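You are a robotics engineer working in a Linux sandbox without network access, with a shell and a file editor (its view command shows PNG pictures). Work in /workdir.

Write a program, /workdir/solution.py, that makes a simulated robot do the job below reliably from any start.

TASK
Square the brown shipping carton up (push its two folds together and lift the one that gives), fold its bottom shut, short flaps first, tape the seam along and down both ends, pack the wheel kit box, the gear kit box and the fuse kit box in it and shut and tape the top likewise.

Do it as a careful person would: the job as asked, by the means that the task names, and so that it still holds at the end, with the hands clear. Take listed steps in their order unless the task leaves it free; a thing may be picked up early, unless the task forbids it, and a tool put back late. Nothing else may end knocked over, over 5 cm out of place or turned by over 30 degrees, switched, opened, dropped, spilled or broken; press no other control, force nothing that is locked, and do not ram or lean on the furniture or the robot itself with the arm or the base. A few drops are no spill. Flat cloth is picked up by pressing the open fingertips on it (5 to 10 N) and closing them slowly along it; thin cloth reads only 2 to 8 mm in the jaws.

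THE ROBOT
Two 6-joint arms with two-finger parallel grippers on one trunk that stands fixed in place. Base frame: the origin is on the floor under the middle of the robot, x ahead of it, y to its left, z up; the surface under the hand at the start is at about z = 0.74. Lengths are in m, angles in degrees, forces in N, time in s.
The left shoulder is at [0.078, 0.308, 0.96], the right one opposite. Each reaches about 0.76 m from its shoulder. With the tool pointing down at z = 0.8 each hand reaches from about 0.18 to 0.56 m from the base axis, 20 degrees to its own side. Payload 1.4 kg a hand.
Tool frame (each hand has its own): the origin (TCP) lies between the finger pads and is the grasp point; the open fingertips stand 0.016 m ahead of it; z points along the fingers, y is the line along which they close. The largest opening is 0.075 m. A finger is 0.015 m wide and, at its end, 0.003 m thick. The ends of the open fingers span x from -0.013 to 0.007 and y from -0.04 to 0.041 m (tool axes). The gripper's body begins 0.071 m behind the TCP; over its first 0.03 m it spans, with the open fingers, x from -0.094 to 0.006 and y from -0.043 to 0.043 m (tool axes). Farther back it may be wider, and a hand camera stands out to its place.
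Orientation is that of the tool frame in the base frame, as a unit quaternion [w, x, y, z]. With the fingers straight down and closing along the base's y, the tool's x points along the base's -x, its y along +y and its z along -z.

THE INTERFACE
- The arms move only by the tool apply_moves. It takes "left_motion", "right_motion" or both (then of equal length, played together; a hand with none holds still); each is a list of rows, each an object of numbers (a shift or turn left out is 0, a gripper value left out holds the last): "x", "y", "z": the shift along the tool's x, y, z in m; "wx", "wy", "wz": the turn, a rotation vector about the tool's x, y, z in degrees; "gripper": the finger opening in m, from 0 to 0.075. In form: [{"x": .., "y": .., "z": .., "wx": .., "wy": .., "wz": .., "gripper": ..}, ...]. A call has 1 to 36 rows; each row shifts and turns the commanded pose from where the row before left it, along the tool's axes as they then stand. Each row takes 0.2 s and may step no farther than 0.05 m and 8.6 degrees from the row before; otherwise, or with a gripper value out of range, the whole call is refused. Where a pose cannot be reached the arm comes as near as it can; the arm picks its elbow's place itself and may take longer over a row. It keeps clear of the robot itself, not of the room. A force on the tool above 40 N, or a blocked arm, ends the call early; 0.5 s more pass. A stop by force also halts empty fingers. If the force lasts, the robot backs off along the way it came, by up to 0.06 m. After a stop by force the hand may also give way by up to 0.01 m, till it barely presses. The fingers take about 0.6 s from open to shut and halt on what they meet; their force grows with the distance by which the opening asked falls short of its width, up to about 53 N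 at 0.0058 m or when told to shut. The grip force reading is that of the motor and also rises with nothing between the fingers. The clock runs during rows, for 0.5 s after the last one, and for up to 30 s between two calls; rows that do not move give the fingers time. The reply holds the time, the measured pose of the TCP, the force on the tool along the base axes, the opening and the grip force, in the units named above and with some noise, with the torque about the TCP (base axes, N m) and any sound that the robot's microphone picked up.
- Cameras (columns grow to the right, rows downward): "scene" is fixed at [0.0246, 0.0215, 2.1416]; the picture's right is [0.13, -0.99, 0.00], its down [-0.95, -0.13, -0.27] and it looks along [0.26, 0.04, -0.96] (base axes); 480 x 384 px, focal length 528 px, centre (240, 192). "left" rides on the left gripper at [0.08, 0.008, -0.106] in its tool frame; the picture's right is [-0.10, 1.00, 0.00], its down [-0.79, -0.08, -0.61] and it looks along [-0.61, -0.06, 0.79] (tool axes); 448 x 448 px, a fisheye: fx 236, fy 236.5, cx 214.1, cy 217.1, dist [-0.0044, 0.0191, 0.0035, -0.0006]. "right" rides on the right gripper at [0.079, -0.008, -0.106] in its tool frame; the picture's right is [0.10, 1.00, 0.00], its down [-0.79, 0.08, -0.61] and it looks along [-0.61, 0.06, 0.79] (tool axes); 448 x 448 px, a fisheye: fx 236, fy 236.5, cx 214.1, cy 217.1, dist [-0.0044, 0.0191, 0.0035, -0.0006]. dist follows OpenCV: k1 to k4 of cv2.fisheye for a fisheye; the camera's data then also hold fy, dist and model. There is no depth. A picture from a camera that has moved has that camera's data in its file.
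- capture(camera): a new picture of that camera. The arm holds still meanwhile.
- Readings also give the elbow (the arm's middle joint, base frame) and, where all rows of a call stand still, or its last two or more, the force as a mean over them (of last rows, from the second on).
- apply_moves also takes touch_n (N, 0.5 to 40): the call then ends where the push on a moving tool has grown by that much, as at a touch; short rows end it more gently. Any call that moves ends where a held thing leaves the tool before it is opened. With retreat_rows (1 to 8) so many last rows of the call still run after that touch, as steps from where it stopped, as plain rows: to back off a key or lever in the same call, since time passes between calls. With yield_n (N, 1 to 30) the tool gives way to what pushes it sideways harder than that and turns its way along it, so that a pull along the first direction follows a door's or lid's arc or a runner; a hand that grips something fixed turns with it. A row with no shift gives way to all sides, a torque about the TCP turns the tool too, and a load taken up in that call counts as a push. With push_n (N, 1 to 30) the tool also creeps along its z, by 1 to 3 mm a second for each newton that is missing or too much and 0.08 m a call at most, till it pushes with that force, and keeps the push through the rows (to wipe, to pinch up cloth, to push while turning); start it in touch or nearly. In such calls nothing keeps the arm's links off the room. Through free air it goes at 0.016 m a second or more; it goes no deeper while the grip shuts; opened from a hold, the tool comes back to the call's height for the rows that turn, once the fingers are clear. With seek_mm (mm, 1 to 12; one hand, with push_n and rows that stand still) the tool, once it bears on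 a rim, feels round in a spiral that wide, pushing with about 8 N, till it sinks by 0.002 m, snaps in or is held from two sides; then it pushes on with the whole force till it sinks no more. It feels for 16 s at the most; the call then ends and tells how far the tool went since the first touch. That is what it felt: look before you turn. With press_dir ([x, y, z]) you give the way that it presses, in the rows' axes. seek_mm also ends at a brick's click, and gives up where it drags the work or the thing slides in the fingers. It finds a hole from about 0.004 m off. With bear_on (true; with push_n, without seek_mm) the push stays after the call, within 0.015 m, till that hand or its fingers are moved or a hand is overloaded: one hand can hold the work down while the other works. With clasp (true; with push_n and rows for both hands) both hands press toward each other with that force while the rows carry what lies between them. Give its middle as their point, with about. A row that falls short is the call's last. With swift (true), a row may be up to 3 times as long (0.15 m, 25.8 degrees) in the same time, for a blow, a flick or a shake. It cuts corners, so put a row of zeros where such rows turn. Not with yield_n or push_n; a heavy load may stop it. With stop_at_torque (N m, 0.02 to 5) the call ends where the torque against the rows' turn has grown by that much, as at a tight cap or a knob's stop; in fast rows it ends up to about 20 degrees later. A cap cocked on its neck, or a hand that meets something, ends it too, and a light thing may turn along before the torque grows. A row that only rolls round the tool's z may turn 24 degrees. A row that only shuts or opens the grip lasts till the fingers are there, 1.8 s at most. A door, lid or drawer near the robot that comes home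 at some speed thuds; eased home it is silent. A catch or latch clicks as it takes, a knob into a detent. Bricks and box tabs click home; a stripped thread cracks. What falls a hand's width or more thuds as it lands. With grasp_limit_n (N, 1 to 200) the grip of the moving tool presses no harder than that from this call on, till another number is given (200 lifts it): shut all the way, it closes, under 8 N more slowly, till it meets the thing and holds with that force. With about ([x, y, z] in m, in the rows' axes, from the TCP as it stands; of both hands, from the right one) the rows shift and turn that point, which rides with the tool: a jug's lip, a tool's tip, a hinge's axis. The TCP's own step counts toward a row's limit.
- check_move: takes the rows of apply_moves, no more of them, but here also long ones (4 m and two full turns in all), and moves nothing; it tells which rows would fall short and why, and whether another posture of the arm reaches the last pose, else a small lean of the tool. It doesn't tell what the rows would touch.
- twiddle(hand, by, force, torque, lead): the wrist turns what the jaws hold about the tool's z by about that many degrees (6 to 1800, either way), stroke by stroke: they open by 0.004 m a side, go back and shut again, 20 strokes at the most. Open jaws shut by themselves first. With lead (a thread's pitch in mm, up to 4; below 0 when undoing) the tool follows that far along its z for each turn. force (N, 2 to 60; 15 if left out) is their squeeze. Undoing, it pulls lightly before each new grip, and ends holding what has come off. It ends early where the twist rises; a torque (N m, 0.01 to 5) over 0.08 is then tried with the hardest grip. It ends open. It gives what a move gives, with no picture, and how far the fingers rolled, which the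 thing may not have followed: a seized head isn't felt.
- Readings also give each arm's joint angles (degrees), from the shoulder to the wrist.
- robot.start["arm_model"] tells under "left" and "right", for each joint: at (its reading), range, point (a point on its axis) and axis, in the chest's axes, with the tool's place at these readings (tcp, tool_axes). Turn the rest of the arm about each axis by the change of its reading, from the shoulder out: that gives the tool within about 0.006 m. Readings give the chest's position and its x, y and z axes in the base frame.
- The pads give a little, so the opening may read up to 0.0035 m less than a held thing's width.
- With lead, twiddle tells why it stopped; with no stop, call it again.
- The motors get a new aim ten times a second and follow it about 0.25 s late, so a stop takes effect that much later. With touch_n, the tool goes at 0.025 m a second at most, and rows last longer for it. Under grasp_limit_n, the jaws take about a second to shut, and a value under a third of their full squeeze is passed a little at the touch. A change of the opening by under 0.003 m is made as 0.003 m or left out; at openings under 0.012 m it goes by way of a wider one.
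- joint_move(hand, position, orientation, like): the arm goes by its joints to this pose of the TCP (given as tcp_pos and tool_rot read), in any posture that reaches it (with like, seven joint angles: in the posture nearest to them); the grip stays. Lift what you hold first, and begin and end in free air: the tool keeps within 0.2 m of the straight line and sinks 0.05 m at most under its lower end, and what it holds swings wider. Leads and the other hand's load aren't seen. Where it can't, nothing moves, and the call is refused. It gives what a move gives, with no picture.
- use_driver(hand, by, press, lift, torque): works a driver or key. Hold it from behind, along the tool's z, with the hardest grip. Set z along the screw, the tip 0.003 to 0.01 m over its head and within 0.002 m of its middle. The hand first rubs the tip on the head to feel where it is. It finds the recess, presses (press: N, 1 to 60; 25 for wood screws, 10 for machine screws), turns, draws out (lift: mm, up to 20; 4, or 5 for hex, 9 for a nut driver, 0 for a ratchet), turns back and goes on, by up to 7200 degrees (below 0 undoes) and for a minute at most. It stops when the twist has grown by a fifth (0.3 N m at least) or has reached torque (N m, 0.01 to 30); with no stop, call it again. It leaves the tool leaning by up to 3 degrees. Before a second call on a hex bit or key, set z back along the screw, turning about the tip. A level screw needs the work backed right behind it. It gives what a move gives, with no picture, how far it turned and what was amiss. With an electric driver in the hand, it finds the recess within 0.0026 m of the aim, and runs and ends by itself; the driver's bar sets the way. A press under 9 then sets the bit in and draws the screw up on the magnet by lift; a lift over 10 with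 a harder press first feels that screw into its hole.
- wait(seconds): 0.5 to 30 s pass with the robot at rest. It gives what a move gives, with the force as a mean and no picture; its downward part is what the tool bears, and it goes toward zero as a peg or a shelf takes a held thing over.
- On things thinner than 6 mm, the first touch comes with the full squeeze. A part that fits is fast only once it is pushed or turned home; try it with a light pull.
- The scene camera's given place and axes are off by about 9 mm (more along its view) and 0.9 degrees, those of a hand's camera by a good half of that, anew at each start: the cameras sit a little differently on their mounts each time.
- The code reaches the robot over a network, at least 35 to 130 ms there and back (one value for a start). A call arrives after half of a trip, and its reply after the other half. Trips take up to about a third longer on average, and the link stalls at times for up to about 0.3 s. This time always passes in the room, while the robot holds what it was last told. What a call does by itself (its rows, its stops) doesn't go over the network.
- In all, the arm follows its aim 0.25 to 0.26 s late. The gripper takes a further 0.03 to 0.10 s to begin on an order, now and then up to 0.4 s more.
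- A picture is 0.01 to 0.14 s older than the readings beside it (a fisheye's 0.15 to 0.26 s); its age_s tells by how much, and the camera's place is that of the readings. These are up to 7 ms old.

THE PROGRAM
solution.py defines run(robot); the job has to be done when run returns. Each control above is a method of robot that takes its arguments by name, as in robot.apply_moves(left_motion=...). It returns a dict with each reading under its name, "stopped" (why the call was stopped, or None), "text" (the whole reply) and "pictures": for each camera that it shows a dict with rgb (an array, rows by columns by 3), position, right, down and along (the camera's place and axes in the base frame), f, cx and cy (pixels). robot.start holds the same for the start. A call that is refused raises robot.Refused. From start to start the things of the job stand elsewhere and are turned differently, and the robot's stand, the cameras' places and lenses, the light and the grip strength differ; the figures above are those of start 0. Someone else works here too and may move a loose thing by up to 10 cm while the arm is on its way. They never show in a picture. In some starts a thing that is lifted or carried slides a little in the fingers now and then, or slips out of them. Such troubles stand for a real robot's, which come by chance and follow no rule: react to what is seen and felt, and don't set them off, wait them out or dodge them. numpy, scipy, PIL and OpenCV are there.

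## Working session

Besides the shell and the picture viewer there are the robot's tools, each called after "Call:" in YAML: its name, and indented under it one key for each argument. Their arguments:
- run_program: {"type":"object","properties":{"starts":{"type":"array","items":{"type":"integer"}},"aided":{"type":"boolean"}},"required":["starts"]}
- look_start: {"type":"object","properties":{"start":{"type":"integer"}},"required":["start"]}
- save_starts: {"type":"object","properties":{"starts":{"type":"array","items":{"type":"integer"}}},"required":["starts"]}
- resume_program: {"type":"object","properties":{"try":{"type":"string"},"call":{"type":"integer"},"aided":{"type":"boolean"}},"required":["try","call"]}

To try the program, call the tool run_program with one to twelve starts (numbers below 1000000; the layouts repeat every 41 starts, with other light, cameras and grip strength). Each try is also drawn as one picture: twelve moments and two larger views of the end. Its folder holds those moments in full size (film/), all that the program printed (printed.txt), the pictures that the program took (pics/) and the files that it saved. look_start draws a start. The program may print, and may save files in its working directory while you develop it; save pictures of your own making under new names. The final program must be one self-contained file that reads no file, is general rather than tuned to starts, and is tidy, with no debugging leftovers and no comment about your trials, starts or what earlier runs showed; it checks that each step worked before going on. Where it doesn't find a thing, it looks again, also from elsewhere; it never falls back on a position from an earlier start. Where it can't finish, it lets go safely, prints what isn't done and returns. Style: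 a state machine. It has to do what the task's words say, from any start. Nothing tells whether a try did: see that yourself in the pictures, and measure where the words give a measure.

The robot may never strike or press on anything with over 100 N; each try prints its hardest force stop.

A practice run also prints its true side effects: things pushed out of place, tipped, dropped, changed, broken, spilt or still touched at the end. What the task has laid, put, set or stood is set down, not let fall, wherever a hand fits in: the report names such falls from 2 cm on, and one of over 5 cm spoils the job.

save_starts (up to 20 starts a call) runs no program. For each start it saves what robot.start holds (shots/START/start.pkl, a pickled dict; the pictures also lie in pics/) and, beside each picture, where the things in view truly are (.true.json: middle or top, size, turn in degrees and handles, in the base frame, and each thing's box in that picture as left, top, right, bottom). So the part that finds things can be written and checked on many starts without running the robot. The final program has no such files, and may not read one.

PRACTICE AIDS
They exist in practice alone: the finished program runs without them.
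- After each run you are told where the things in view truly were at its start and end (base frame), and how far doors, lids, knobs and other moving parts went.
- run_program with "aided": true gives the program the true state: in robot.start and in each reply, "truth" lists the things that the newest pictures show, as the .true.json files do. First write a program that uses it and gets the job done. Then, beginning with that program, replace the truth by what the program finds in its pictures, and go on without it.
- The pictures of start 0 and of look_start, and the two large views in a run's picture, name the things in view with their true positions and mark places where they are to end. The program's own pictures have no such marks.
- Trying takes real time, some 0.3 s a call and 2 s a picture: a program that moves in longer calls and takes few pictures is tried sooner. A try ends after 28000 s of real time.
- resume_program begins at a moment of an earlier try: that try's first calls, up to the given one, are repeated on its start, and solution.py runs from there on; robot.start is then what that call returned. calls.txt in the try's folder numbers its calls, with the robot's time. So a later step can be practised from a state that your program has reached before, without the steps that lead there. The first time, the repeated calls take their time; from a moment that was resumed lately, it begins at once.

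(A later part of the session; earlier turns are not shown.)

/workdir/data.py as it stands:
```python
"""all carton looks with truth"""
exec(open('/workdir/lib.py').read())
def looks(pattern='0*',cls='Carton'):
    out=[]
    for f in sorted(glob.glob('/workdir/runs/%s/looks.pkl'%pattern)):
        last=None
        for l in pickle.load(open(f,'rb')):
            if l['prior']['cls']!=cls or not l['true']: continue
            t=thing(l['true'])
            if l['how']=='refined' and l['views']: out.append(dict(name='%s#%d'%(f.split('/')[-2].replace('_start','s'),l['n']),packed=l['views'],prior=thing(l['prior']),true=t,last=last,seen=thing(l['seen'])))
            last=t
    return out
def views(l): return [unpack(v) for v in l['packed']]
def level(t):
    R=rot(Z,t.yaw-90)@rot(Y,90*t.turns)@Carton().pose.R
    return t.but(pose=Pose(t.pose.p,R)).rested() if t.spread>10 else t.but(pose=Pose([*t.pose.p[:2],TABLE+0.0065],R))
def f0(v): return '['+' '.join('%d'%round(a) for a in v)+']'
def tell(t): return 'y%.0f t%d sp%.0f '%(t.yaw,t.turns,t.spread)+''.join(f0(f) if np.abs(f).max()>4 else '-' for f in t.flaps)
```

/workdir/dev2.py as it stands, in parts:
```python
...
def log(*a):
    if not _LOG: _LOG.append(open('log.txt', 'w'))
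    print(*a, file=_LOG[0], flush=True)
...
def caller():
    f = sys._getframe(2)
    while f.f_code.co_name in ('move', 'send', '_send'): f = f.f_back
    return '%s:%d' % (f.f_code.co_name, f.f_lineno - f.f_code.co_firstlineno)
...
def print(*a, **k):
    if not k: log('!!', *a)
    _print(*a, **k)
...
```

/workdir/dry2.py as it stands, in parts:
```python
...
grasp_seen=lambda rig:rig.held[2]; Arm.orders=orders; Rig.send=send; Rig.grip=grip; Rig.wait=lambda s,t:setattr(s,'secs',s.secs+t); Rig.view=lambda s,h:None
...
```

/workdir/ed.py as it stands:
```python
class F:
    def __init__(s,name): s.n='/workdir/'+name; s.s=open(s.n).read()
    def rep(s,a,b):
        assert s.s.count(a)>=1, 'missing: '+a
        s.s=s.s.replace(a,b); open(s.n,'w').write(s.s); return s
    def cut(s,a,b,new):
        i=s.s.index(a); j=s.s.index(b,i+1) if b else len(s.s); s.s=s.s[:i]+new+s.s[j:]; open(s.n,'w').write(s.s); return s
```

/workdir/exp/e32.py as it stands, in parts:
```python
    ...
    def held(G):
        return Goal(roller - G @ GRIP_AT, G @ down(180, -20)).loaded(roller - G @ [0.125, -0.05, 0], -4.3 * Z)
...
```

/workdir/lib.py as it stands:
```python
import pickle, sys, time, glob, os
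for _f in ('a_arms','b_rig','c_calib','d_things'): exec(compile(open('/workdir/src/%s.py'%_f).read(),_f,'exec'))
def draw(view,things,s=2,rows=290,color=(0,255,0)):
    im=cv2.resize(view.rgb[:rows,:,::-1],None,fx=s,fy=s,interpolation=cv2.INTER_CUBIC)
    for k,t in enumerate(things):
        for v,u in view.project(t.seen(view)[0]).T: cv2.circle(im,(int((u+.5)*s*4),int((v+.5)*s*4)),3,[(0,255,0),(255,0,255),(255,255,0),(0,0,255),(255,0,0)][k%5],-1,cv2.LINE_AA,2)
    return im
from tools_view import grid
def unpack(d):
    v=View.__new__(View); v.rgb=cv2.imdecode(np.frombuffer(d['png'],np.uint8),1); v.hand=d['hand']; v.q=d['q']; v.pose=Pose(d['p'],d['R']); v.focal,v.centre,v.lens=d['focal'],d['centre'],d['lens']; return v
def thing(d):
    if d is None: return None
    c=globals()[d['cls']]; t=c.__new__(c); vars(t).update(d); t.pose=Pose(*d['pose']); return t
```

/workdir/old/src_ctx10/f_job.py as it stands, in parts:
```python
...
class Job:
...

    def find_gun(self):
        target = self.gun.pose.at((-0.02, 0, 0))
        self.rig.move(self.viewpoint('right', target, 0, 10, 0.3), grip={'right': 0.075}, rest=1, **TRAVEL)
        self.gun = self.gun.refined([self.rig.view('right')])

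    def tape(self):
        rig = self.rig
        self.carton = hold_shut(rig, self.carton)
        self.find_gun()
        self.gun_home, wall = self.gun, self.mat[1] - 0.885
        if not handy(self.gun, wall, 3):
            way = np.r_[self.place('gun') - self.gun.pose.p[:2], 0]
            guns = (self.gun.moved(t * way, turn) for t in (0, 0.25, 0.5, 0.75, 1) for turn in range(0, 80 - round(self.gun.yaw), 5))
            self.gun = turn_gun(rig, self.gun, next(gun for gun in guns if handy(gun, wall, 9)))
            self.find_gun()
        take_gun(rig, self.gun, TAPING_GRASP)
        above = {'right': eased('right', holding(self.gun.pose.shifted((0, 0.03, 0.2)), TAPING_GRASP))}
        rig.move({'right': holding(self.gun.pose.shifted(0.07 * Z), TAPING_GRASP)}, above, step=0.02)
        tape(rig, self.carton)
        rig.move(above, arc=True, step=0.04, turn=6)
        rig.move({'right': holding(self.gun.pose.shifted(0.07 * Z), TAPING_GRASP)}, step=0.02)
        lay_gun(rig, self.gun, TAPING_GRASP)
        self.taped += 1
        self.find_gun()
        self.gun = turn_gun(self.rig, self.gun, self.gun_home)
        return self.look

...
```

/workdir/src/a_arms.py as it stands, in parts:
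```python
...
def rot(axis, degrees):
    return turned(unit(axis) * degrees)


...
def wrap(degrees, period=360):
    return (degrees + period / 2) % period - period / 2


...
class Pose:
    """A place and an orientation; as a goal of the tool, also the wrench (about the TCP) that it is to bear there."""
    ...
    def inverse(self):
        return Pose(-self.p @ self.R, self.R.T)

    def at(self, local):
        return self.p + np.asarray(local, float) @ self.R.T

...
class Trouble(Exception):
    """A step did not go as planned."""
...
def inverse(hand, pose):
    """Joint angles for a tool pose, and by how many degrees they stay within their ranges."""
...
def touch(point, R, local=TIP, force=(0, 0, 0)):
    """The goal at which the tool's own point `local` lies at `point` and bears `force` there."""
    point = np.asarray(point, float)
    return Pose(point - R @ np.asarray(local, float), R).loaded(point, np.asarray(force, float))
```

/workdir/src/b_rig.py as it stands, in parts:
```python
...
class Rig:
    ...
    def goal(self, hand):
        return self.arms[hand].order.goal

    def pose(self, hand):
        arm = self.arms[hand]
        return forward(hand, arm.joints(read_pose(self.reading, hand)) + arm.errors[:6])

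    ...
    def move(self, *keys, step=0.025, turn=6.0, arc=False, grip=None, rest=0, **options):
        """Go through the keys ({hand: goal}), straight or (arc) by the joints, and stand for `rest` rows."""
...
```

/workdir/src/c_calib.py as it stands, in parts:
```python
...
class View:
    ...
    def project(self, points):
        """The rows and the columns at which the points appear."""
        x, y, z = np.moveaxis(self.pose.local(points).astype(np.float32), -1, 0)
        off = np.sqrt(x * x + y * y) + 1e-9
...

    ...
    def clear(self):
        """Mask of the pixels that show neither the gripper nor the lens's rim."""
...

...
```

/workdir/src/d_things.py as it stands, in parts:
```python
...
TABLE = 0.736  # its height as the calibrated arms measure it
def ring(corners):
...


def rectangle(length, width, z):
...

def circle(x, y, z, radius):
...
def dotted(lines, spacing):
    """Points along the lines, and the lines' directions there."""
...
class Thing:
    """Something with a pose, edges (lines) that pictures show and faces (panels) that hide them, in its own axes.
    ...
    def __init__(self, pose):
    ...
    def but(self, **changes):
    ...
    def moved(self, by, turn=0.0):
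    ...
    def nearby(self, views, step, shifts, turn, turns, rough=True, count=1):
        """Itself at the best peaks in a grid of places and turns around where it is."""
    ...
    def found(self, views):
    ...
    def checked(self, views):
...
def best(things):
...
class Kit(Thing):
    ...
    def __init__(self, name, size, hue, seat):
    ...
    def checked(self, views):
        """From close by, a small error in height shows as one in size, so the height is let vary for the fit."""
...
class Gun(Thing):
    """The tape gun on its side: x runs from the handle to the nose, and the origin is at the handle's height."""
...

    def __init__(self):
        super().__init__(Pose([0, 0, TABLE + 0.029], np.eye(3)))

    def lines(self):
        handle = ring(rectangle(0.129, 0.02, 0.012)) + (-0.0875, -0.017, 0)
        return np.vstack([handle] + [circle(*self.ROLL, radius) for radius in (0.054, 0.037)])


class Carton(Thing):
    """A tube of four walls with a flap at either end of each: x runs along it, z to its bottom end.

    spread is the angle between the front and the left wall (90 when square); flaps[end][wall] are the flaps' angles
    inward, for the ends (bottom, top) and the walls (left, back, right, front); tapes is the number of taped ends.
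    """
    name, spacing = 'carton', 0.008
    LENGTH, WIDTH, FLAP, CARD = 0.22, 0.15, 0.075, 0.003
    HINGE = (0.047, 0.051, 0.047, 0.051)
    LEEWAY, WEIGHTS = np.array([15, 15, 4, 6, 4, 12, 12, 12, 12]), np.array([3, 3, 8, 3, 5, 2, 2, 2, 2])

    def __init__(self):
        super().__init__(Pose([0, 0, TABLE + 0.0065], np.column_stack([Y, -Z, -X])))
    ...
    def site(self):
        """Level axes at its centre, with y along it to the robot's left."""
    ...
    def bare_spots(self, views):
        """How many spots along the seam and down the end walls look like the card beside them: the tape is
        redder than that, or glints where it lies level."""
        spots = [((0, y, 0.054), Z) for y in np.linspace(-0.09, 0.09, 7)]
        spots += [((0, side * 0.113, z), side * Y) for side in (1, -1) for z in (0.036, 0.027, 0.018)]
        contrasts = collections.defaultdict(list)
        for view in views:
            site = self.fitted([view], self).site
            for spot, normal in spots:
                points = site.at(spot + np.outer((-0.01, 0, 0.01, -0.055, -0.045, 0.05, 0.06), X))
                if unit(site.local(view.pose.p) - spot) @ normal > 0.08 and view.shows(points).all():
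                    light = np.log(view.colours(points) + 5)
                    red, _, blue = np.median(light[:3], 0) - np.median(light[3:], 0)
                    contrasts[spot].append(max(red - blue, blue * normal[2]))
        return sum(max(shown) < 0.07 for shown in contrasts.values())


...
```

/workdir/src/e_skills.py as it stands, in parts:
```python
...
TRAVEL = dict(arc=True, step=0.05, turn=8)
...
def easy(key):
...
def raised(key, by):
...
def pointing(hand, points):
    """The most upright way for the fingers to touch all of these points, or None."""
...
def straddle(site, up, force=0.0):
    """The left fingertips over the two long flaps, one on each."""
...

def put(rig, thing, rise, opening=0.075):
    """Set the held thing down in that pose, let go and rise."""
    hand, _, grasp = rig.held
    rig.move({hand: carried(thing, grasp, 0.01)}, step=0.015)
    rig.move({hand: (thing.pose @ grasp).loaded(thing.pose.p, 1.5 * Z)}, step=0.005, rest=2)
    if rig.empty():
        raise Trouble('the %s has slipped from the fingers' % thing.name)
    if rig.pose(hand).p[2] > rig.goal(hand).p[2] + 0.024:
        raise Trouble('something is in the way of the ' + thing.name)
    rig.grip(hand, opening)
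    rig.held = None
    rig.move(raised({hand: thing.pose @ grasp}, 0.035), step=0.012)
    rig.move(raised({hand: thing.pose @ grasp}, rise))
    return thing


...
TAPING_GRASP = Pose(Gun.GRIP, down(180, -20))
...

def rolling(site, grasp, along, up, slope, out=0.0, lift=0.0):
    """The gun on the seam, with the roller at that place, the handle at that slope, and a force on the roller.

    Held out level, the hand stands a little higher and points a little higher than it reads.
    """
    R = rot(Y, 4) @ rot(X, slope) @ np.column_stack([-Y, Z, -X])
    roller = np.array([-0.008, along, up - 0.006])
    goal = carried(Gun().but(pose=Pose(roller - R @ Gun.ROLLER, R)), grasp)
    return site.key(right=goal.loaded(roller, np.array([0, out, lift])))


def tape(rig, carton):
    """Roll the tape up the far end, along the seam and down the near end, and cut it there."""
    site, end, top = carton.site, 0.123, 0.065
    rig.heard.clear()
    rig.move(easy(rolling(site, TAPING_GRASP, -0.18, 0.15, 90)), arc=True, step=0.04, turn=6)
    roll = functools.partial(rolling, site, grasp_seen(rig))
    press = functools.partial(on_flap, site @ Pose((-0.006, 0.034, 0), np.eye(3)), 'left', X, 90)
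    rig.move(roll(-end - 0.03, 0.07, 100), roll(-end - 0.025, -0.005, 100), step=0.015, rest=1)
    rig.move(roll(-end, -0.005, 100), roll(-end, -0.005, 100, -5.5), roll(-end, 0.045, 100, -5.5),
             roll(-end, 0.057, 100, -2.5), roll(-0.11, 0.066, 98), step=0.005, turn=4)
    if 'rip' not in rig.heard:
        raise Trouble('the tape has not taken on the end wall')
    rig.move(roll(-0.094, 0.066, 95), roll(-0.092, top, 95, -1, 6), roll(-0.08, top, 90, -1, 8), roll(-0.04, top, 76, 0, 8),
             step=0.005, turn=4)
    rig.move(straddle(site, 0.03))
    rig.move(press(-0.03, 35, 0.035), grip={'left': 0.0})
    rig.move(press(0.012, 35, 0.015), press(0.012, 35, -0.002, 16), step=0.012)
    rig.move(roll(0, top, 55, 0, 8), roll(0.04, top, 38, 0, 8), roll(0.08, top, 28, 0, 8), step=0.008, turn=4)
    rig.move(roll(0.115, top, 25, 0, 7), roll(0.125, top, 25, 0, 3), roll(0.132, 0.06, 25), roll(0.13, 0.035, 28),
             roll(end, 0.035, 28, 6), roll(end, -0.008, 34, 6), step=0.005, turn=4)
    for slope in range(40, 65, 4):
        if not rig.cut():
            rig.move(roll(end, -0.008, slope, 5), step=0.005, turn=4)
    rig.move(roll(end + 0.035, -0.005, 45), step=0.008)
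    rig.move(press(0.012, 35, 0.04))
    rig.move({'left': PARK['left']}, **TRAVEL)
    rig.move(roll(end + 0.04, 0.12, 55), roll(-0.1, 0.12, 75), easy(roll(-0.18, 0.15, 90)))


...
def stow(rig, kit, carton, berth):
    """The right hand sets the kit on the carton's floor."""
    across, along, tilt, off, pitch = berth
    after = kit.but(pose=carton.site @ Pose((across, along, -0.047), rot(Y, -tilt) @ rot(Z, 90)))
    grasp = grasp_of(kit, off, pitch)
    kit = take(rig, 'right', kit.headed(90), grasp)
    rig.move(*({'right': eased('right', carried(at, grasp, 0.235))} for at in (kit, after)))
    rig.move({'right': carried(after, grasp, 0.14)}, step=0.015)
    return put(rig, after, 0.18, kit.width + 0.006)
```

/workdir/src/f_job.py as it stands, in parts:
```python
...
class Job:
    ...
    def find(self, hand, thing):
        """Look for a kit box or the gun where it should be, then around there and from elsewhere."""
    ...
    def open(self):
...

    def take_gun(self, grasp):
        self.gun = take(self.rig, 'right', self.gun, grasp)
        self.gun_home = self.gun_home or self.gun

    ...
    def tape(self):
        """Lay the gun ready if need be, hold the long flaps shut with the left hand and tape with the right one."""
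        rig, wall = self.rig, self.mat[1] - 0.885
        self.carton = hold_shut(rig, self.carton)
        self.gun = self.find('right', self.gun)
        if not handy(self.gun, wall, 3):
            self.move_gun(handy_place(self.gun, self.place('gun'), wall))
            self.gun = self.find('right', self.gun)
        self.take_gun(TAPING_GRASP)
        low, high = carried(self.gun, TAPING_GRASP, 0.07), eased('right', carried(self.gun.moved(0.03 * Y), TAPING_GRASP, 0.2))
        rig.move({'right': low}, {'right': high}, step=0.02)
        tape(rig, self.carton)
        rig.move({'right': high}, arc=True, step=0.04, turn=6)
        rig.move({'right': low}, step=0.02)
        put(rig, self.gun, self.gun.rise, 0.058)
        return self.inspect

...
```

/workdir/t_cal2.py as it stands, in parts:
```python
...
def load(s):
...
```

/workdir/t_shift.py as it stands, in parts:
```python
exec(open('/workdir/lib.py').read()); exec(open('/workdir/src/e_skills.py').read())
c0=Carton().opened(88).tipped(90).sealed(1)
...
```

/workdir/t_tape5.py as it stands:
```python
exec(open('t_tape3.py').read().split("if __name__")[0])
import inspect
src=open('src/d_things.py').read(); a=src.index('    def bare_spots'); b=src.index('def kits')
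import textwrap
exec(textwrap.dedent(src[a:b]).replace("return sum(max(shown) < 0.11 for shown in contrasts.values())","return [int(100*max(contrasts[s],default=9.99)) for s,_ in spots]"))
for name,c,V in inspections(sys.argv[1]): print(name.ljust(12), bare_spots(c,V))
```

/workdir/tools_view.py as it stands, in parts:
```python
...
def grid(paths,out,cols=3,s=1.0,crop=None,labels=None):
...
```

```bash
cd /workdir && export OMP_NUM_THREADS=1; grep -E 'gauge|^== tape|slip|roller|>>|tape:(8|12|16|17|18) ' runs/071_start99/log.txt | sed 's/^ *\. //;s/^ *//' | cut -c1-120 | head -52; python3 - <<'E'
import glob,cv2
from tools_view import grid
P=sorted(glob.glob('runs/071_start83/pics/*.png'),key=lambda p:int(p.split('/')[-1].split('_')[0]))
R=[p for p in P if 'right' in p]
print(R[-8:])
grid([R[-5],R[-4],R[-3],R[-2]],'v/a.png',4,s=1.0,crop=(40,0,400,300))
E
```

```text
gauge [-0.010 0.003 -0.004] -0.9
== tape #142 t328
slip [-1 2 4]
>> #170 rrip
#170 tape:8 r p[0.557 -0.260 1.099] e[2 -4 0] er[0 0 0] F[9 -4 0] ff[0 0 -4] g22
roller tape:8 true [-10 -115 62] est [-9 -116 59] axis [-2 2] car [4 -2 -1] -0
#172 tape:12 r p[0.486 -0.197 1.078] e[25 -45 -29] er[-11 -2 -5] F[12 -6 -2] ff[0 0 4] g22
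roller tape:12 true [-42 -117 35] est [-41 -116 39] axis [5 8] car [3 -2 -1] -0
>> #174 snap
#176 tape:16 l p[0.411 -0.047 0.902] e[-6 3 -16] er[1 2 1] F[3 -2 19] ff[0 0 16] g0
#177 tape:17 r p[0.286 0.014 1.000] e[0 -18 -35] er[-3 4 -3] F[0 -10 -5] ff[0 0 4] g22
roller tape:17 true [-129 14 18] est [-37 69 27] axis [20 7] car [96 98 -1] 17
#179 tape:18 r p[0.282 0.023 0.980] e[16 -32 4] er[-10 -4 -5] F[-3 0 0] ff[-4 4 -4] g22
roller tape:18 true [-136 14 15] est [-38 72 17] axis [23 6] car [96 99 -1] 18
#185 tape:12 r p[0.444 -0.494 0.947] e[-1 1 -3] er[0 0 1] F[4 -2 -2] ff[0 0 -4] g22
roller tape:12 true [-115 -412 96] est [-43 -322 100] axis [0 57] car [98 79 -1] -4
== tape #210 t506
slip [2 1 0]
>> #225 rrip
#225 tape:8 r p[0.559 -0.267 1.101] e[1 -2 -1] er[0 0 0] F[9 -4 0] ff[0 0 -4] g22
roller tape:8 true [3 -113 63] est [-9 -113 59] axis [1 -1] car [2 -1 -1] -1
>> #227 rrrip
#227 tape:12 r p[0.478 -0.158 1.116] e[7 -4 6] er[-1 -3 0] F[5 -1 7] ff[0 0 4] g22
roller tape:12 true [8 -53 66] est [-1 -55 65] axis [0 -2] car [2 -1 -1] -1
#231 tape:16 l p[0.432 -0.047 0.924] e[-4 -1 6] er[-2 1 -1] F[0 3 25] ff[0 0 16] g0
>> #232 rrrrrip
#232 tape:17 r p[0.310 0.036 1.043] e[3 -6 5] er[-1 -1 -1] F[1 -6 4] ff[0 0 4] g22
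roller tape:17 true [-2 75 64] est [-12 72 67] axis [-2 1] car [-1 -1 -1] -1
>> #234 rrrip
#234 tape:18 r p[0.290 0.064 0.981] e[1 -2 1] er[-1 -1 0] F[-5 9 -3] ff[-4 5 -4] g22
roller tape:18 true [5 129 -11] est [-10 119 -10] axis [2 1] car [6 -10 -1] 4
>> #239 snap
#244 tape:12 r p[0.439 -0.495 0.946] e[-1 0 -4] er[0 0 1] F[8 -6 -3] ff[0 0 -4] g22
roller tape:12 true [-71 -301 84] est [-34 -312 94] axis [-1 57] car [6 -10 -1] 5
== tape #498 t1159
slip [-2 1 7]
>> #526 rsnap, rip
#526 tape:8 r p[0.566 -0.249 1.021] e[2 -2 -2] er[0 0 0] F[10 -2 -2] ff[0 0 -4] g22
roller tape:8 true [-3 -115 61] est [-8 -113 58] axis [-3 1] car [3 0 0] -0
>> #528 rip
#528 tape:12 r p[0.494 -0.188 1.003] e[20 -48 -27] er[-11 -2 -5] F[13 -7 -3] ff[0 0 4] g22
roller tape:12 true [-41 -120 37] est [-44 -116 40] axis [5 7] car [3 0 0] -0
>> #530 snap
#532 tape:16 l p[0.424 -0.036 0.850] e[-7 1 7] er[-1 1 -1] F[-1 4 25] ff[0 0 16] g0
>> #533 rrip
#533 tape:17 r p[0.308 0.043 0.963] e[3 -6 2] er[-1 -1 -1] F[0 -6 7] ff[0 0 4] g22
roller tape:17 true [-10 -8 62] est [-12 71 65] axis [-8 3] car [4 79 0] -9
>> #535 rip
#535 tape:18 r p[0.304 0.027 0.922] e[17 -46 20] er[-19 -8 -6] F[-1 2 9] ff[-4 5 -4] g22
roller tape:18 true [-50 -42 60] est [-50 47 61] axis [0 8] car [4 79 0] -9
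>> #543 snap, rip
>> #544 rrip
['runs/071_start83/pics/300_right.png', 'runs/071_start83/pics/302_right.png', 'runs/071_start83/pics/304_right.png', 'runs/071_start83/pics/308_right.png', 'runs/071_start83/pics/310_right.png', 'runs/071_start83/pics/312_right.png', 'runs/071_start83/pics/314_right.png', 'runs/071_start83/pics/317_right.png']
```

View /workdir/v/a.png

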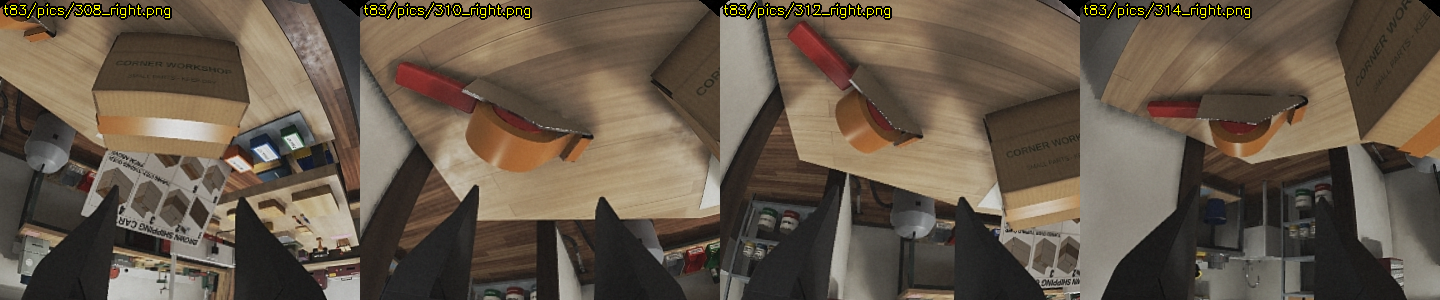

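```bash
cd /workdir && python3 - <<'E'
import glob,re
for d in sorted(glob.glob('runs/071*')):
    L=open(d+'/log.txt').read().split('== tape')[1:]
    for s in L:
        m=re.findall(r'roller tape:(\d+) true \[(.*?)\] est \[(.*?)\] axis \[(.*?)\] car \[(.*?)\] (\S+)',s)[:4]
        sl=re.search(r'slip (\[.*?\])',s)
        if m: print(d[14:].ljust(4), sl[1].ljust(11), ' | '.join(('%s / %s'%(t[1],t[2].split(' ',1)[1])).ljust(21) for t in m), m[-1][4], m[-1][5])
E
grep -E '^== tape|roller|>>' runs/071_start121/log.txt | sed -n '13,26p' | cut -c1-110
```

```text
102  [2 1 3]     -5 -109 69 / -109 59  | -1 -49 65 / -52 60    | -10 78 65 / 73 64     | -6 129 -4 / 116 -9    7 -10 -1 5
102  [5 1 0]     -3 -108 69 / -107 59  | -2 -50 67 / -51 59    | -9 77 66 / 73 64      | -4 128 -8 / 125 -12   0 0 0 0
121  [4 0 -4]    -9 -103 78 / -108 60  | -9 -40 65 / -48 54    | -8 82 65 / 71 58      | -2 129 -2 / 115 -10   1 -11 -1 3
121  [4 1 -6]    -4 -108 78 / -107 61  | -8 -44 67 / -47 55    | -8 79 65 / 74 60      | -3 129 -2 / 117 -9    3 -9 0 3
121  [4 1 -6]    -4 -105 78 / -106 60  | -6 -44 67 / -48 54    | -8 79 65 / 73 60      | -1 129 -3 / 115 -9    1 -11 0 3
142  [0 2 -4]    -3 -107 68 / -109 58  | 5 -49 65 / -53 60     | -10 76 65 / 71 63     | -5 128 -5 / 116 -9    5 -9 -1 4
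142  [4 1 -2]    -8 -109 70 / -107 60  | -3 -51 67 / -53 60    | -10 79 65 / 74 63     | -4 127 -4 / 125 -8    -1 2 0 0
64   [1 0 -2]    -3 -105 69 / -107 61  | -1 -50 65 / -53 62    | -10 74 64 / 72 65     | -3 129 -5 / 119 -7    8 -11 -1 5
64   [2 -1 -9]   5 -110 73 / -107 61   | 2 -50 67 / -50 60     | -6 77 65 / 74 64      | -1 128 -5 / 120 -11   4 -8 0 3
80   [6 1 -12]   4 -105 80 / -106 60   | -5 -41 67 / -47 52    | -1 82 65 / 73 58      | 8 128 -2 / 116 -9     1 -11 -1 5
80   [4 1 -6]    -4 -107 80 / -107 63  | -6 -43 67 / -47 55    | -8 79 65 / 73 60      | -2 130 -1 / 119 -8    3 -8 0 3
83   [0 0 -5]    0 -108 77 / -109 62   | 1 -42 65 / -46 56     | -8 78 66 / 73 60      | 3 126 -2 / 118 -9     1 -6 -1 3
86   [1 1 1]     -6 -109 70 / -108 61  | -3 -48 65 / -50 60    | -10 76 65 / 74 63     | -4 127 -5 / 119 -9    6 -9 -1 4
86   [0 1 -1]    7 -110 69 / -107 60   | 4 -51 66 / -51 61     | -8 73 66 / 72 63      | -2 128 -6 / 121 -9    3 -7 0 2
87   [1 0 -9]    -2 -102 77 / -106 61  | -6 -42 65 / -50 56    | -8 82 64 / 73 61      | -2 129 -3 / 114 -9    2 -12 -1 5
87   [-2 0 -8]   4 -107 76 / -107 60   | -1 -47 66 / -49 57    | -4 78 64 / 74 61      | 4 129 -4 / 120 -10    -1 -8 0 3
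93   [6 0 -15]   11 -105 78 / -105 60  | -2 -40 67 / -48 54    | -1 86 65 / 72 61      | 2 130 0 / 110 -7      4 -11 -1 4
93   [5 0 -7]    -5 -107 71 / -107 63  | -1 -50 65 / -52 63    | -10 73 65 / 73 65     | -1 129 -6 / 123 -9    3 -7 0 3
95   [4 1 -5]    5 -108 74 / -108 61   | -2 -46 65 / -50 58    | -8 77 65 / 70 63      | -1 128 -3 / 115 -8    4 -9 -1 4
95   [0 1 -3]    -3 -107 71 / -106 60  | 0 -50 66 / -52 60     | -10 75 66 / 71 64     | -3 127 -8 / 120 -11   1 -5 0 1
99   [-1 2 4]    -10 -115 62 / -116 59 | -42 -117 35 / -116 39 | -129 14 18 / 69 27    | -136 14 15 / 72 17    96 99 -1 18
99   [2 1 0]     3 -113 63 / -113 59   | 8 -53 66 / -55 65     | -2 75 64 / 72 67      | 5 129 -11 / 119 -10   6 -10 -1 4
99   [-2 1 7]    -3 -115 61 / -113 58  | -41 -120 37 / -116 40 | -10 -8 62 / 71 65     | -50 -42 60 / 47 61    4 79 0 -9
99   [-2 2 6]    -2 -116 60 / -115 58  | -41 -120 35 / -117 39 | -8 -16 62 / 67 67     | -45 -47 61 / 47 62    4 83 0 -10
99   [-6 2 7]    0 -118 57 / -118 57   | -40 -119 32 / -116 39 | -7 -16 63 / 69 68     | -44 -47 60 / 49 63    4 84 0 -9
   >> #449 rsnap, rrip
   roller tape:8 true [-4 -108 78] est [-11 -107 61] axis [2 1] car [-1 1 0] 0
   >> #451 rrrip
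   roller tape:12 true [-8 -44 67] est [-12 -47 55] axis [2 1] car [-1 1 0] 0
   >> #456 rrrrrip
   roller tape:17 true [-8 79 65] est [-15 74 60] axis [0 1] car [-1 1 0] 0
   >> #458 rrrsnap, rip
   roller tape:18 true [-3 129 -2] est [-10 117 -9] axis [3 1] car [3 -9 0] 3
   >> #463 snap
   roller tape:12 true [-58 -202 187] est [-34 -211 176] axis [3 57] car [3 -9 0] 3
== tape #483 t1090
   >> #498 rsnap, rrip
   roller tape:8 true [-4 -105 78] est [-11 -106 60] axis [1 1] car [-2 0 0] 1
   >> #500 rrrip
```

```bash
cd /workdir && export OMP_NUM_THREADS=1; timeout 300 python3 t_tape5.py '071_start121'; python3 - <<'E'
import glob,cv2,numpy as np,pickle
P=sorted(glob.glob('runs/071_start83/pics/*.png'),key=lambda p:int(p.split('/')[-1].split('_')[0]))
R=[p for p in P if 'right' in p]
print([p.split('/')[-1][:-10] for p in R[16:34]])
def im(n,c): 
    a=cv2.imread('runs/071_start83/pics/%s_right.png'%n)[c[1]:c[3],c[0]:c[2]][::-1,::-1]; return cv2.resize(a,(500,340))
G=[p.split('/')[-1][:-10] for p in R]
k=[g for g in G if 170<int(g)<200]
print(k)
cv2.imwrite('v/a.png',np.hstack([im(k[2],(70,10,350,200)),im('310',(50,20,300,190)),im('314',(80,30,290,175))]))
E
python3 - <<'E'
import pickle
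L=pickle.load(open('/workdir/runs/071_start83/looks.pkl','rb'))
print([(l['state'],l['n'],l['how'],len(l['views'] or [])) for l in L if l['prior']['cls']=='Gun'][:16])
E
```

```text
071s121#196  0
071s121#483  2
071s121#532  0
['121', '130', '147', '162', '170', '176', '179', '190', '193', '199', '232', '235', '240', '242', '244', '246', '250', '252']
['176', '179', '190', '193', '199']
[('survey', 24, 'found', 0), ('tape', 146, 'refined', 1), ('tape', 149, 'checked', 1), ('tape', 159, 'refined', 1), ('tape', 162, 'checked', 1), ('put_back', 207, 'refined', 1), ('put_back', 207, 'found', 1), ('put_back', 207, 'checked', 1), ('put_back', 209, 'refined', 2), ('put_back', 209, 'found', 2), ('put_back', 209, 'checked', 2), ('put_back', 211, 'refined', 3), ('put_back', 211, 'found', 3), ('put_back', 211, 'checked', 3), ('put_back', 216, 'refined', 1), ('put_back', 216, 'found', 1)]
```

View /workdir/v/a.png

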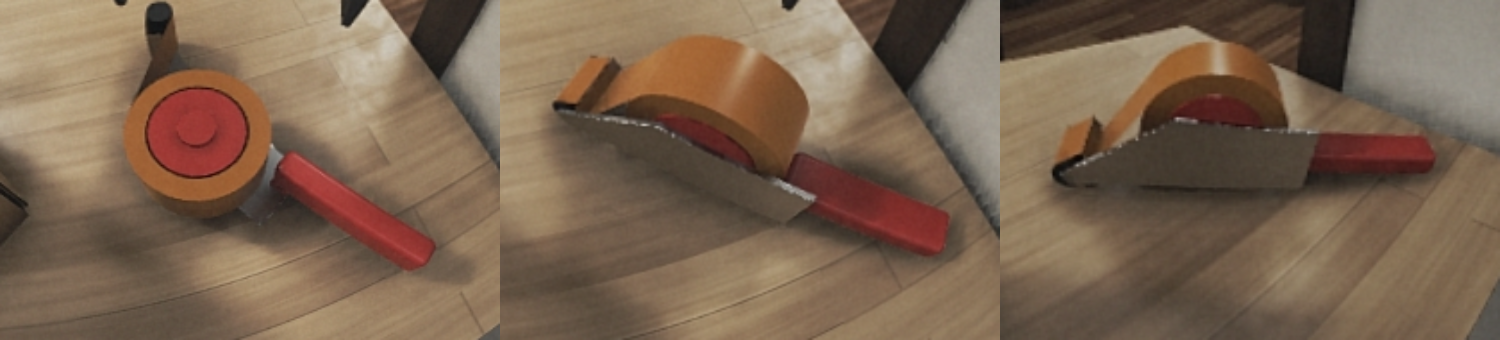

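```bash
cd /workdir && export OMP_NUM_THREADS=1; sed -i 's/< 0.11 for/< 0.07 for/' t_tape5.py; timeout 300 python3 t_tape5.py '071_start121' | sed -n 2p; grep -n "^def \|^class " data.py | cut -c1-120; cat > t_stand.py <<'E'
import sys,glob,pickle,json
exec(open('/workdir/data.py').read())
L=[l for l in pickle.load(open('runs/071_start83/looks.pkl','rb')) if l['prior']['cls']=='Gun' and l['n']==211][0]
V=[unpack(v) for v in L['views']]; T=thing(L['true'])
def box(lo,hi):
    a=ring(rectangle(hi[0]-lo[0],hi[1]-lo[1],0))+((lo[0]+hi[0])/2,(lo[1]+hi[1])/2,0)
    return np.vstack([a+lo[2]*Z,a+hi[2]*Z,np.stack([a[:,0]+lo[2]*Z,a[:,0]+hi[2]*Z],1)])
pitch=float(sys.argv[1]); P=Pose(T.pose.p, T.pose.R@rot(Y,-pitch)@rot(X,90))
lines=np.vstack([box((-0.152,-0.027,-0.012),(-0.023,-0.007,0.012)),circle(0.037,0.01,0.02,0.054),circle(0.037,0.01,-0.026,0.054),circle(0.14,-0.0505,0.02,0.008),circle(0.14,-0.0505,-0.026,0.008)])
out=[]
for v in V:
    im=cv2.resize(v.rgb[...,::-1],None,fx=3,fy=3,interpolation=cv2.INTER_CUBIC)
    pts=v.project(P.at(dotted(lines,0.004)[0])).T
    for r,c in pts: cv2.circle(im,(int(c*3+1),int(r*3+1)),1,(0,255,0),-1)
    r,c=(pts.mean(0)*3).astype(int); im=np.pad(im,((400,400),(400,400),(0,0))); out.append(im[r+200:r+600,c+110:c+690][::-1,::-1])
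cv2.imwrite('v/a.png',np.hstack(out))
E
python3 t_stand.py 0
```

```text
071s121#483  [39, 5, 45, 27, 30, 22, 6, 47, 45, 43, 45, 43, 41]
3:def looks(pattern='0*',cls='Carton'):
13:def views(l): return [unpack(v) for v in l['packed']]
14:def level(t):
17:def f0(v): return '['+' '.join('%d'%round(a) for a in v)+']'
18:def tell(t): return 'y%.0f t%d sp%.0f '%(t.yaw,t.turns,t.spread)+''.join(f0(f) if np.abs(f).max()>4 else '-' for f in
```

View /workdir/v/a.png

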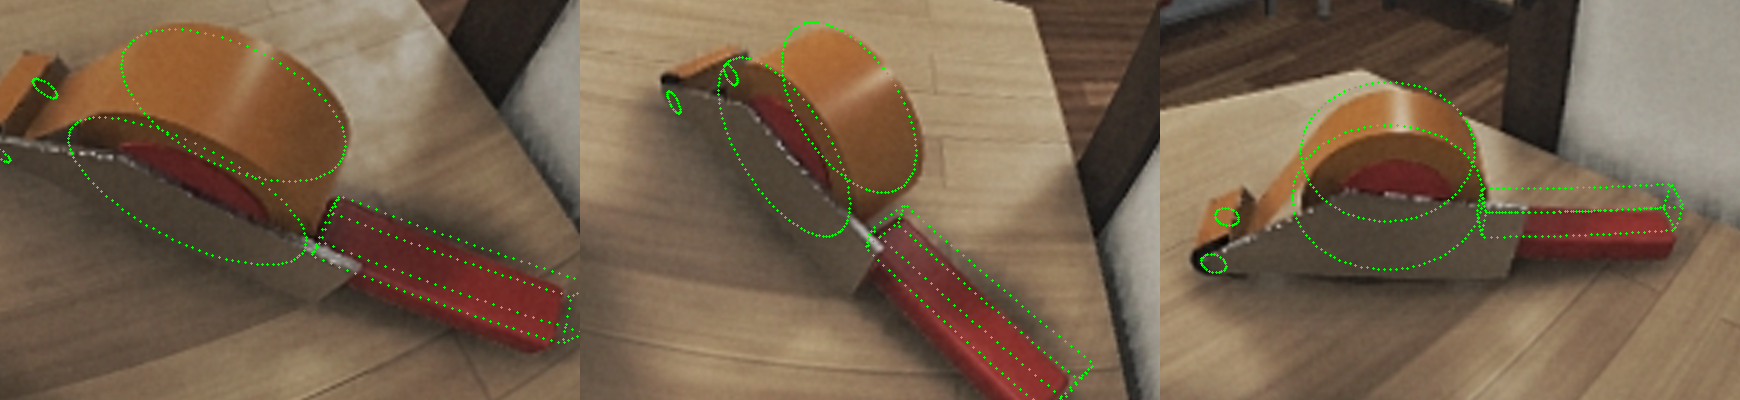

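```bash
cd /workdir && export OMP_NUM_THREADS=1; cat > e1.py <<'E'
from ed import F
F('src/d_things.py').rep('''                points = site.at(spot + np.outer((-0.01, 0, 0.01, -0.055, -0.045, 0.05, 0.06), X))
''','''                points = site.at(spot + np.outer((-0.015, -0.008, 0.008, 0.015, -0.055, -0.045, 0.045, 0.055), X))
''').rep('''                    red, _, blue = np.median(light[:3], 0) - np.median(light[3:], 0)
                    contrasts[spot].append(max(red - blue, blue * normal[2]))
''','''                    change = light[:4] - np.median(light[4:], 0)
                    contrasts[spot].append(np.median(np.linalg.norm(change, axis=1) if normal[2] else change @ (X - Z)))
''').rep("max(shown) < 0.07","max(shown) < 0.09").cut('''    def __init__(self):
        super().__init__(Pose([0, 0, TABLE + 0.029]''','class Carton','''    def __init__(self):
        super().__init__(Pose([0, 0, TABLE + 0.029], np.eye(3)))
        self.on_edge = False

    def lines(self):
        if not self.on_edge:
            handle = ring(rectangle(0.129, 0.02, 0.012)) + (-0.0875, -0.017, 0)
            return np.vstack([handle] + [circle(*self.ROLL, radius) for radius in (0.054, 0.037)])
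        rims = np.vstack([circle(*self.ROLL[:2], z, 0.054)[:12] for z in (0.02, -0.024)])
        handle = ring(rectangle(0.129, 0.024, 0)) @ rot(X, 90) + (-0.0875, -0.007, 0)
        return Pose(0.014 * Z, rot(Y, -7) @ rot(X, 90)).at(np.vstack([handle, rims]))

    def refined(self, views):
        """After a slip it may stand on its edge, with the side that it should lie on to its left."""
        seen = Thing.refined(self.but(on_edge=False), views)
        guesses = self.but(on_edge=True).nearby(views, 0.006, 15, 5, 14, count=5) if seen.fit < self.sure else []
        return best([seen] + [guess.checked(views) for guess in guesses])


''')
F('src/e_skills.py').rep('''def put(rig, thing, rise, opening=0.075):
    """Set the held thing down in that pose, let go and rise."""''','''def put(rig, thing, rise, opening=0.075, leeway=0.06):
    """Set the held thing down in that pose, or no more than the leeway above it, let go and rise."""''').rep("rig.goal(hand).p[2] + 0.024:","rig.goal(hand).p[2] + leeway:").rep("put(rig, after, 0.18, kit.width + 0.006)","put(rig, after, 0.18, kit.width + 0.006, 0.024)").rep('''def rolling(site''','''def topple(rig, gun):
    """Push the gun that stands on its edge over, on to the side that it should lie on."""
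    path = [gun.pose.at((Gun.ROLL[0], across, 0.055)) for across in (-0.06, 0.055)]
    tool = pointing('right', path)
    if tool is None:
        raise Trouble('the tape gun is out of reach')
    start, end = ({'right': touch(point, tool)} for point in path)
    rig.move(raised(start, 0.07), grip={'right': 0.0}, **TRAVEL)
    rig.move(start, end, step=0.006)
    rig.move(raised(end, 0.08))
    return gun.moved(0.075 * gun.pose.R[:, 1]).but(on_edge=False)


def rolling(site''')
F('src/f_job.py').rep("self.gun = self.find('right', self.gun)","self.find_gun()").rep('''    def take_gun(self, grasp):''','''    def find_gun(self):
        self.gun = self.find('right', self.gun)
        if self.gun.on_edge:
            self.gun = topple(self.rig, self.gun)
            raise Trouble('the tape gun stood on its edge')

    def take_gun(self, grasp):''')
E
python3 e1.py; sed -i 's/< 0.07 for/< 0.09 for/' t_tape5.py; cat > t_stand2.py <<'E'
import sys,glob,pickle,json,time
exec(open('/workdir/data.py').read())
for d in sorted(glob.glob('runs/07*'))+sorted(glob.glob('runs/068*')):
  for l in pickle.load(open(d+'/looks.pkl','rb')):
    if l['prior']['cls']=='Gun' and l['how']=='refined' and l['true'] and ('83' in d[-2:] and l['n']<225 or l['seen']['fit']<0.4 and '83' not in d[-2:]):
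        V=[unpack(v) for v in l['views']]; T=thing(l['true']); P=thing(l['prior']).but(on_edge=False); t=time.time(); s=P.refined(V); t=time.time()-t
        f=P.found(V).checked(V)
        print(d[5:],l['n'],len(V),'tilt',T.tilt,s.on_edge,f0(1000*(s.pose.p-T.pose.p)[:2]),'%.0f fit %.2f sup %.0f | found %.2f %.0f  %.1fs'%(wrap(s.yaw-T.yaw),s.fit,s.support,f.fit,f.support,t))
E
timeout 280 python3 t_stand2.py & timeout 400 python3 t_tape5.py '0[67][81]_start[1289]*' | awk '{print}' | cut -c1-80; wait
```

```text
071_start83 146 1 tilt 0 False [-1 1] 0 fit 0.72 sup 60 | found 0.72 60  0.4s
071_start83 159 1 tilt 0 False [3 -2] 1 fit 0.74 sup 63 | found 0.74 63  0.4s
071_start83 207 1 tilt 90 True [2 -1] 0 fit 0.53 sup 28 | found 0.14 11  0.6s
071_start83 209 2 tilt 90 True [0 -1] -0 fit 0.43 sup 43 | found 0.14 20  1.2s
071_start83 211 3 tilt 90 True [-1 -1] -2 fit 0.32 sup 44 | found 0.11 21  1.8s
071_start83 216 1 tilt 90 True [2 -2] 0 fit 0.53 sup 29 | found 0.14 12  0.6s
071_start83 218 2 tilt 90 True [1 -1] -0 fit 0.41 sup 41 | found 0.13 19  1.2s
071_start83 220 3 tilt 90 True [0 -1] -2 fit 0.31 sup 43 | found 0.11 22  1.9s
071_start95 186 1 tilt 0 True [7 -16] 4 fit 0.28 sup 15 | found 0.65 53  0.6s
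068s121#200  [41, 27, 45, 32, 20, 37, 42, 52, 26, 0, 17, 33, 30]
068s142#202  [41, 47, 46, 41, 48, 92, 100, 52, 50, 51, 26, 28, 29]
068s80#195   [60, 43, 50, 55, 59, 76, 30, -2, 0, -1, 33, 38, 34]
068s80#487   [38, 27, 59, 72, 54, 49, 30, 49, 48, 47, 46, 45, 44]
071s102#225  [17, 37, 40, 30, 24, 83, 114, 35, 36, 35, 22, 25, 26]
071s102#545  [41, 48, 62, 61, 56, 32, 20, 31, 34, 36, 34, 33, 33]
071s121#196  [46, 41, 48, 46, 45, 68, 104, 47, 46, 47, 32, 36, 34]
071s121#483  [39, 18, 52, 32, 36, 25, 18, 47, 45, 44, 44, 43, 40]
071s121#532  [37, 37, 45, 36, 35, 44, 56, 47, 45, 46, 35, 34, 34]
071s142#204  [63, 62, 60, 53, 37, 81, 97, 50, 50, 49, 31, 32, 32]
071s142#541  [56, 79, 77, 71, 61, 32, 15, 51, 48, 48, 38, 36, 34]
071s80#197   [46, 41, 47, 54, 57, 78, 113, 48, 49, 47, 29, 32, 33]
071s80#488   [50, 23, 54, 73, 47, 41, 22, 49, 46, 47, 43, 42, 43]
071s83#205   [19, 36, 42, 44, 34, 56, 92, 47, 47, 47, 28, 28, 26]
071s86#204   [34, 49, 40, 41, 45, 80, 87, 50, 51, 51, 31, 30, 30]
071s86#481   [21, 51, 77, 72, 37, 21, 16, 47, 50, 47, 39, 40, 37]
071s87#196   [18, 39, 50, 54, 82, 125, 154, 43, 44, 47, 27, 31, 29]
071s87#492   [34, 30, 59, 67, 56, 39, 16, 42, 47, 41, 42, 32, 32]
071s93#197   [41, 45, 34, 15, 58, 85, 87, 48, 55, 50, 25, 26, 26]
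071s93#512   [22, 47, 76, 75, 19, 19, 37, 51, 47, 49, 46, 39, 37]
071s95#243   [89, 94, 99, 101, 91, 97, 117, 41, 40, 39, 37, 34, 37]
071s95#534   [68, 98, 102, 106, 98, 81, 46, 38, 37, 36, 43, 40, 42]
071s99#203   [90, 106, 105, 250, 239, 70, 35, 0, 1, 0, 41, 42, 39]
071s99#259   [35, 46, 47, 52, 53, 97, 105, 47, 43, 46, 36, 35, 33]
071s99#566   [41, 73, 65, 53, 25, 3, 6, 0, 0, 0, 44, 43, 42]
071s99#628   [85, 84, 77, 60, 28, 4, 8, 0, 1, 1, 42, 44, 43]
071s99#684   [80, 77, 71, 54, 25, 3, 4, 0, -1, 0, 42, 42, 43]
```

```bash
cd /workdir && export OMP_NUM_THREADS=1; cat > e1.py <<'E'
from ed import F
F('src/d_things.py').rep("max(shown) < 0.09","max(shown) < 0.115")
F('src/f_job.py').rep('''        self.gun = self.find('right', self.gun)
        if self.gun.on_edge:
''','''        seen = self.find('right', self.gun)
        self.gun = seen.but(on_edge=False)
        if seen.on_edge:
''')
F('src/e_skills.py').rep("gun.moved(0.075 * gun.pose.R[:, 1]).but(on_edge=False)","gun.moved(0.075 * gun.pose.R[:, 1])").cut('def tape(rig, carton):',"    rig.move(roll(end + 0.035",'''def trail(rig, *keys, step=0.005):
    """Move the gun through the keys; by how far its roller stays behind."""
    rig.move(*keys, step=step, turn=4)
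    roller = rig.held[2].inverse().at(Gun.ROLLER)
    return np.linalg.norm((rig.pose('right').at(roller) - rig.goal('right').at(roller))[:2])


def tape(rig, carton):
    """Roll the tape up the far end, along the seam and down the near end, and cut it there."""
    site, end, top = carton.site, 0.123, 0.065
    rig.heard.clear()
    rig.move(easy(rolling(site, TAPING_GRASP, -0.18, 0.15, 90)), arc=True, step=0.04, turn=6)
    roll = functools.partial(rolling, site, grasp_seen(rig))
    press = functools.partial(on_flap, site @ Pose((-0.006, 0.034, 0), np.eye(3)), 'left', X, 90)
    rig.move(roll(-end - 0.03, 0.07, 100), roll(-end - 0.025, -0.005, 100), step=0.015, rest=1)
    trail(rig, roll(-end, -0.005, 100), roll(-end, -0.005, 100, -5.5), roll(-end, 0.045, 100, -5.5), roll(-end, 0.057, 100, -2.5))
    if 'rip' not in rig.heard:
        raise Trouble('the tape has not taken on the end wall')
    if all(trail(rig, roll(-0.11, up, 98), roll(-0.094, up, 95)) > 0.011 for up in (0.068, 0.075, 0.082)):
        raise Trouble('the roller does not come over the edge')
    if trail(rig, roll(-0.092, top, 95, -1, 6), roll(-0.08, top, 90, -1, 8), roll(-0.04, top, 76, 0, 8)) > 0.035:
        raise Trouble('the roller has caught on the carton')
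    rig.move(straddle(site, 0.03))
    rig.move(press(-0.03, 35, 0.035), grip={'left': 0.0})
    rig.move(press(0.012, 35, 0.015), press(0.012, 35, -0.002, 16), step=0.012)
    if trail(rig, roll(0, top, 55, 0, 8), roll(0.04, top, 38, 0, 8), roll(0.08, top, 28, 0, 8), step=0.008) > 0.035:
        raise Trouble('the roller has caught on the carton')
    trail(rig, roll(0.115, top, 25, 0, 7), roll(0.125, top, 25, 0, 3), roll(0.132, 0.06, 25), roll(0.13, 0.035, 28),
          roll(end, 0.035, 28, 6), roll(end, -0.008, 34, 6))
    for slope in range(40, 65, 4):
        if not rig.cut():
            trail(rig, roll(end, -0.008, slope, 5))
''')
F('dev2.py').rep("in ('move', 'send', '_send')","in ('move', 'send', '_send', 'trail', '<genexpr>')")
E
python3 e1.py; grep -n "'move'" dry2.py | cut -c1-200; sed -n '/== pack/,/== fold_short/p' runs/071_start142/log.txt | grep -E '^==|!!|inside|put:[34] |^  [rc] (gea|whe|fus)' | sed 's/^ *\. //;s/^ *//' | cut -c1-120 | sed -n '8,42p'; grep -h inside runs/071_*/log.txt | grep "'f'" | uniq | cut -c1-100 | awk 'NR%1==0' | head -20
```

```text
r whe [0.403 -0.048 0.736] y-90 e[2 -4] -0 fit0.52
c whe [0.403 -0.048 0.736] y-90 e[4 -3] -1 fit0.73
#280 put:3 r p[0.484 -0.290 0.767] e[-3 -4 0] er[0 0 0] F[0 0 2] ff[0 0 -1] g54
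#281 put:4 r p[0.486 -0.290 0.762] e[-1 -4 5] er[0 0 0] F[-1 0 8] ff[0 0 2] g54
== pack #287 t680
r gea [0.654 0.152 0.744] y-88 e[-6 -2] -1 fit0.68
c gea [0.654 0.152 0.744] y-88 e[2 0] 0 fit0.56
#297 put:3 l p[0.410 -0.044 0.767] e[2 -5 7] er[-1 -1 0] F[-1 1 4] ff[0 0 -1] g54
#298 put:4 l p[0.411 -0.046 0.768] e[3 -6 18] er[-1 -1 0] F[-3 4 13] ff[0 0 2] g54
== pack #301 t710
r gea [0.409 -0.044 0.736] y-85 e[2 -5] -0 fit0.63
c gea [0.409 -0.044 0.736] y-85 e[4 -1] -1 fit0.72
#312 put:3 r p[0.429 -0.275 0.795] e[3 0 22] er[1 -1 1] F[-2 2 13] ff[0 0 -1] g51
#313 put:4 r p[0.429 -0.275 0.794] e[3 1 30] er[1 -1 1] F[-3 0 20] ff[0 0 2] g51
!! pack: something is in the way of the gear kit box
== recover #313 t740
#317 put:3 r p[0.409 -0.041 0.771] e[-4 4 3] er[1 0 0] F[0 2 1] ff[0 0 -1] g51
#318 put:4 r p[0.409 -0.042 0.759] e[-4 4 1] er[1 0 0] F[1 1 5] ff[0 0 2] g51
== pack #324 t761
r gea [0.403 -0.038 0.736] y-86 e[2 -5] 0 fit0.62
c gea [0.403 -0.038 0.736] y-86 e[4 -2] -0 fit0.72
#335 put:3 r p[0.421 -0.270 0.798] e[1 2 24] er[1 -1 1] F[-3 0 13] ff[0 0 -1] g51
#336 put:4 r p[0.422 -0.271 0.796] e[2 2 32] er[0 -1 1] F[-5 2 23] ff[0 0 2] g51
!! pack: something is in the way of the gear kit box
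== recover #336 t795
#340 put:3 r p[0.402 -0.038 0.772] e[-4 3 4] er[1 0 0] F[1 1 1] ff[0 0 -1] g51
#341 put:4 r p[0.402 -0.038 0.762] e[-5 3 4] er[1 0 0] F[0 1 6] ff[0 0 2] g51
== pack #347 t815
r gea [0.397 -0.036 0.736] y-87 e[3 -5] 0 fit0.60
c gea [0.397 -0.036 0.736] y-87 e[5 -2] -0 fit0.72
#358 put:3 r p[0.420 -0.279 0.800] e[-2 0 26] er[0 0 0] F[-1 2 17] ff[0 0 -1] g51
#359 put:4 r p[0.420 -0.279 0.776] e[-3 0 12] er[0 0 1] F[0 2 11] ff[0 0 2] g51
== pack #365 t860
r fus [0.474 0.147 0.744] y-88 e[4 -2] -1 fit0.69
c fus [0.474 0.147 0.744] y-88 e[4 0] 0 fit0.90
```

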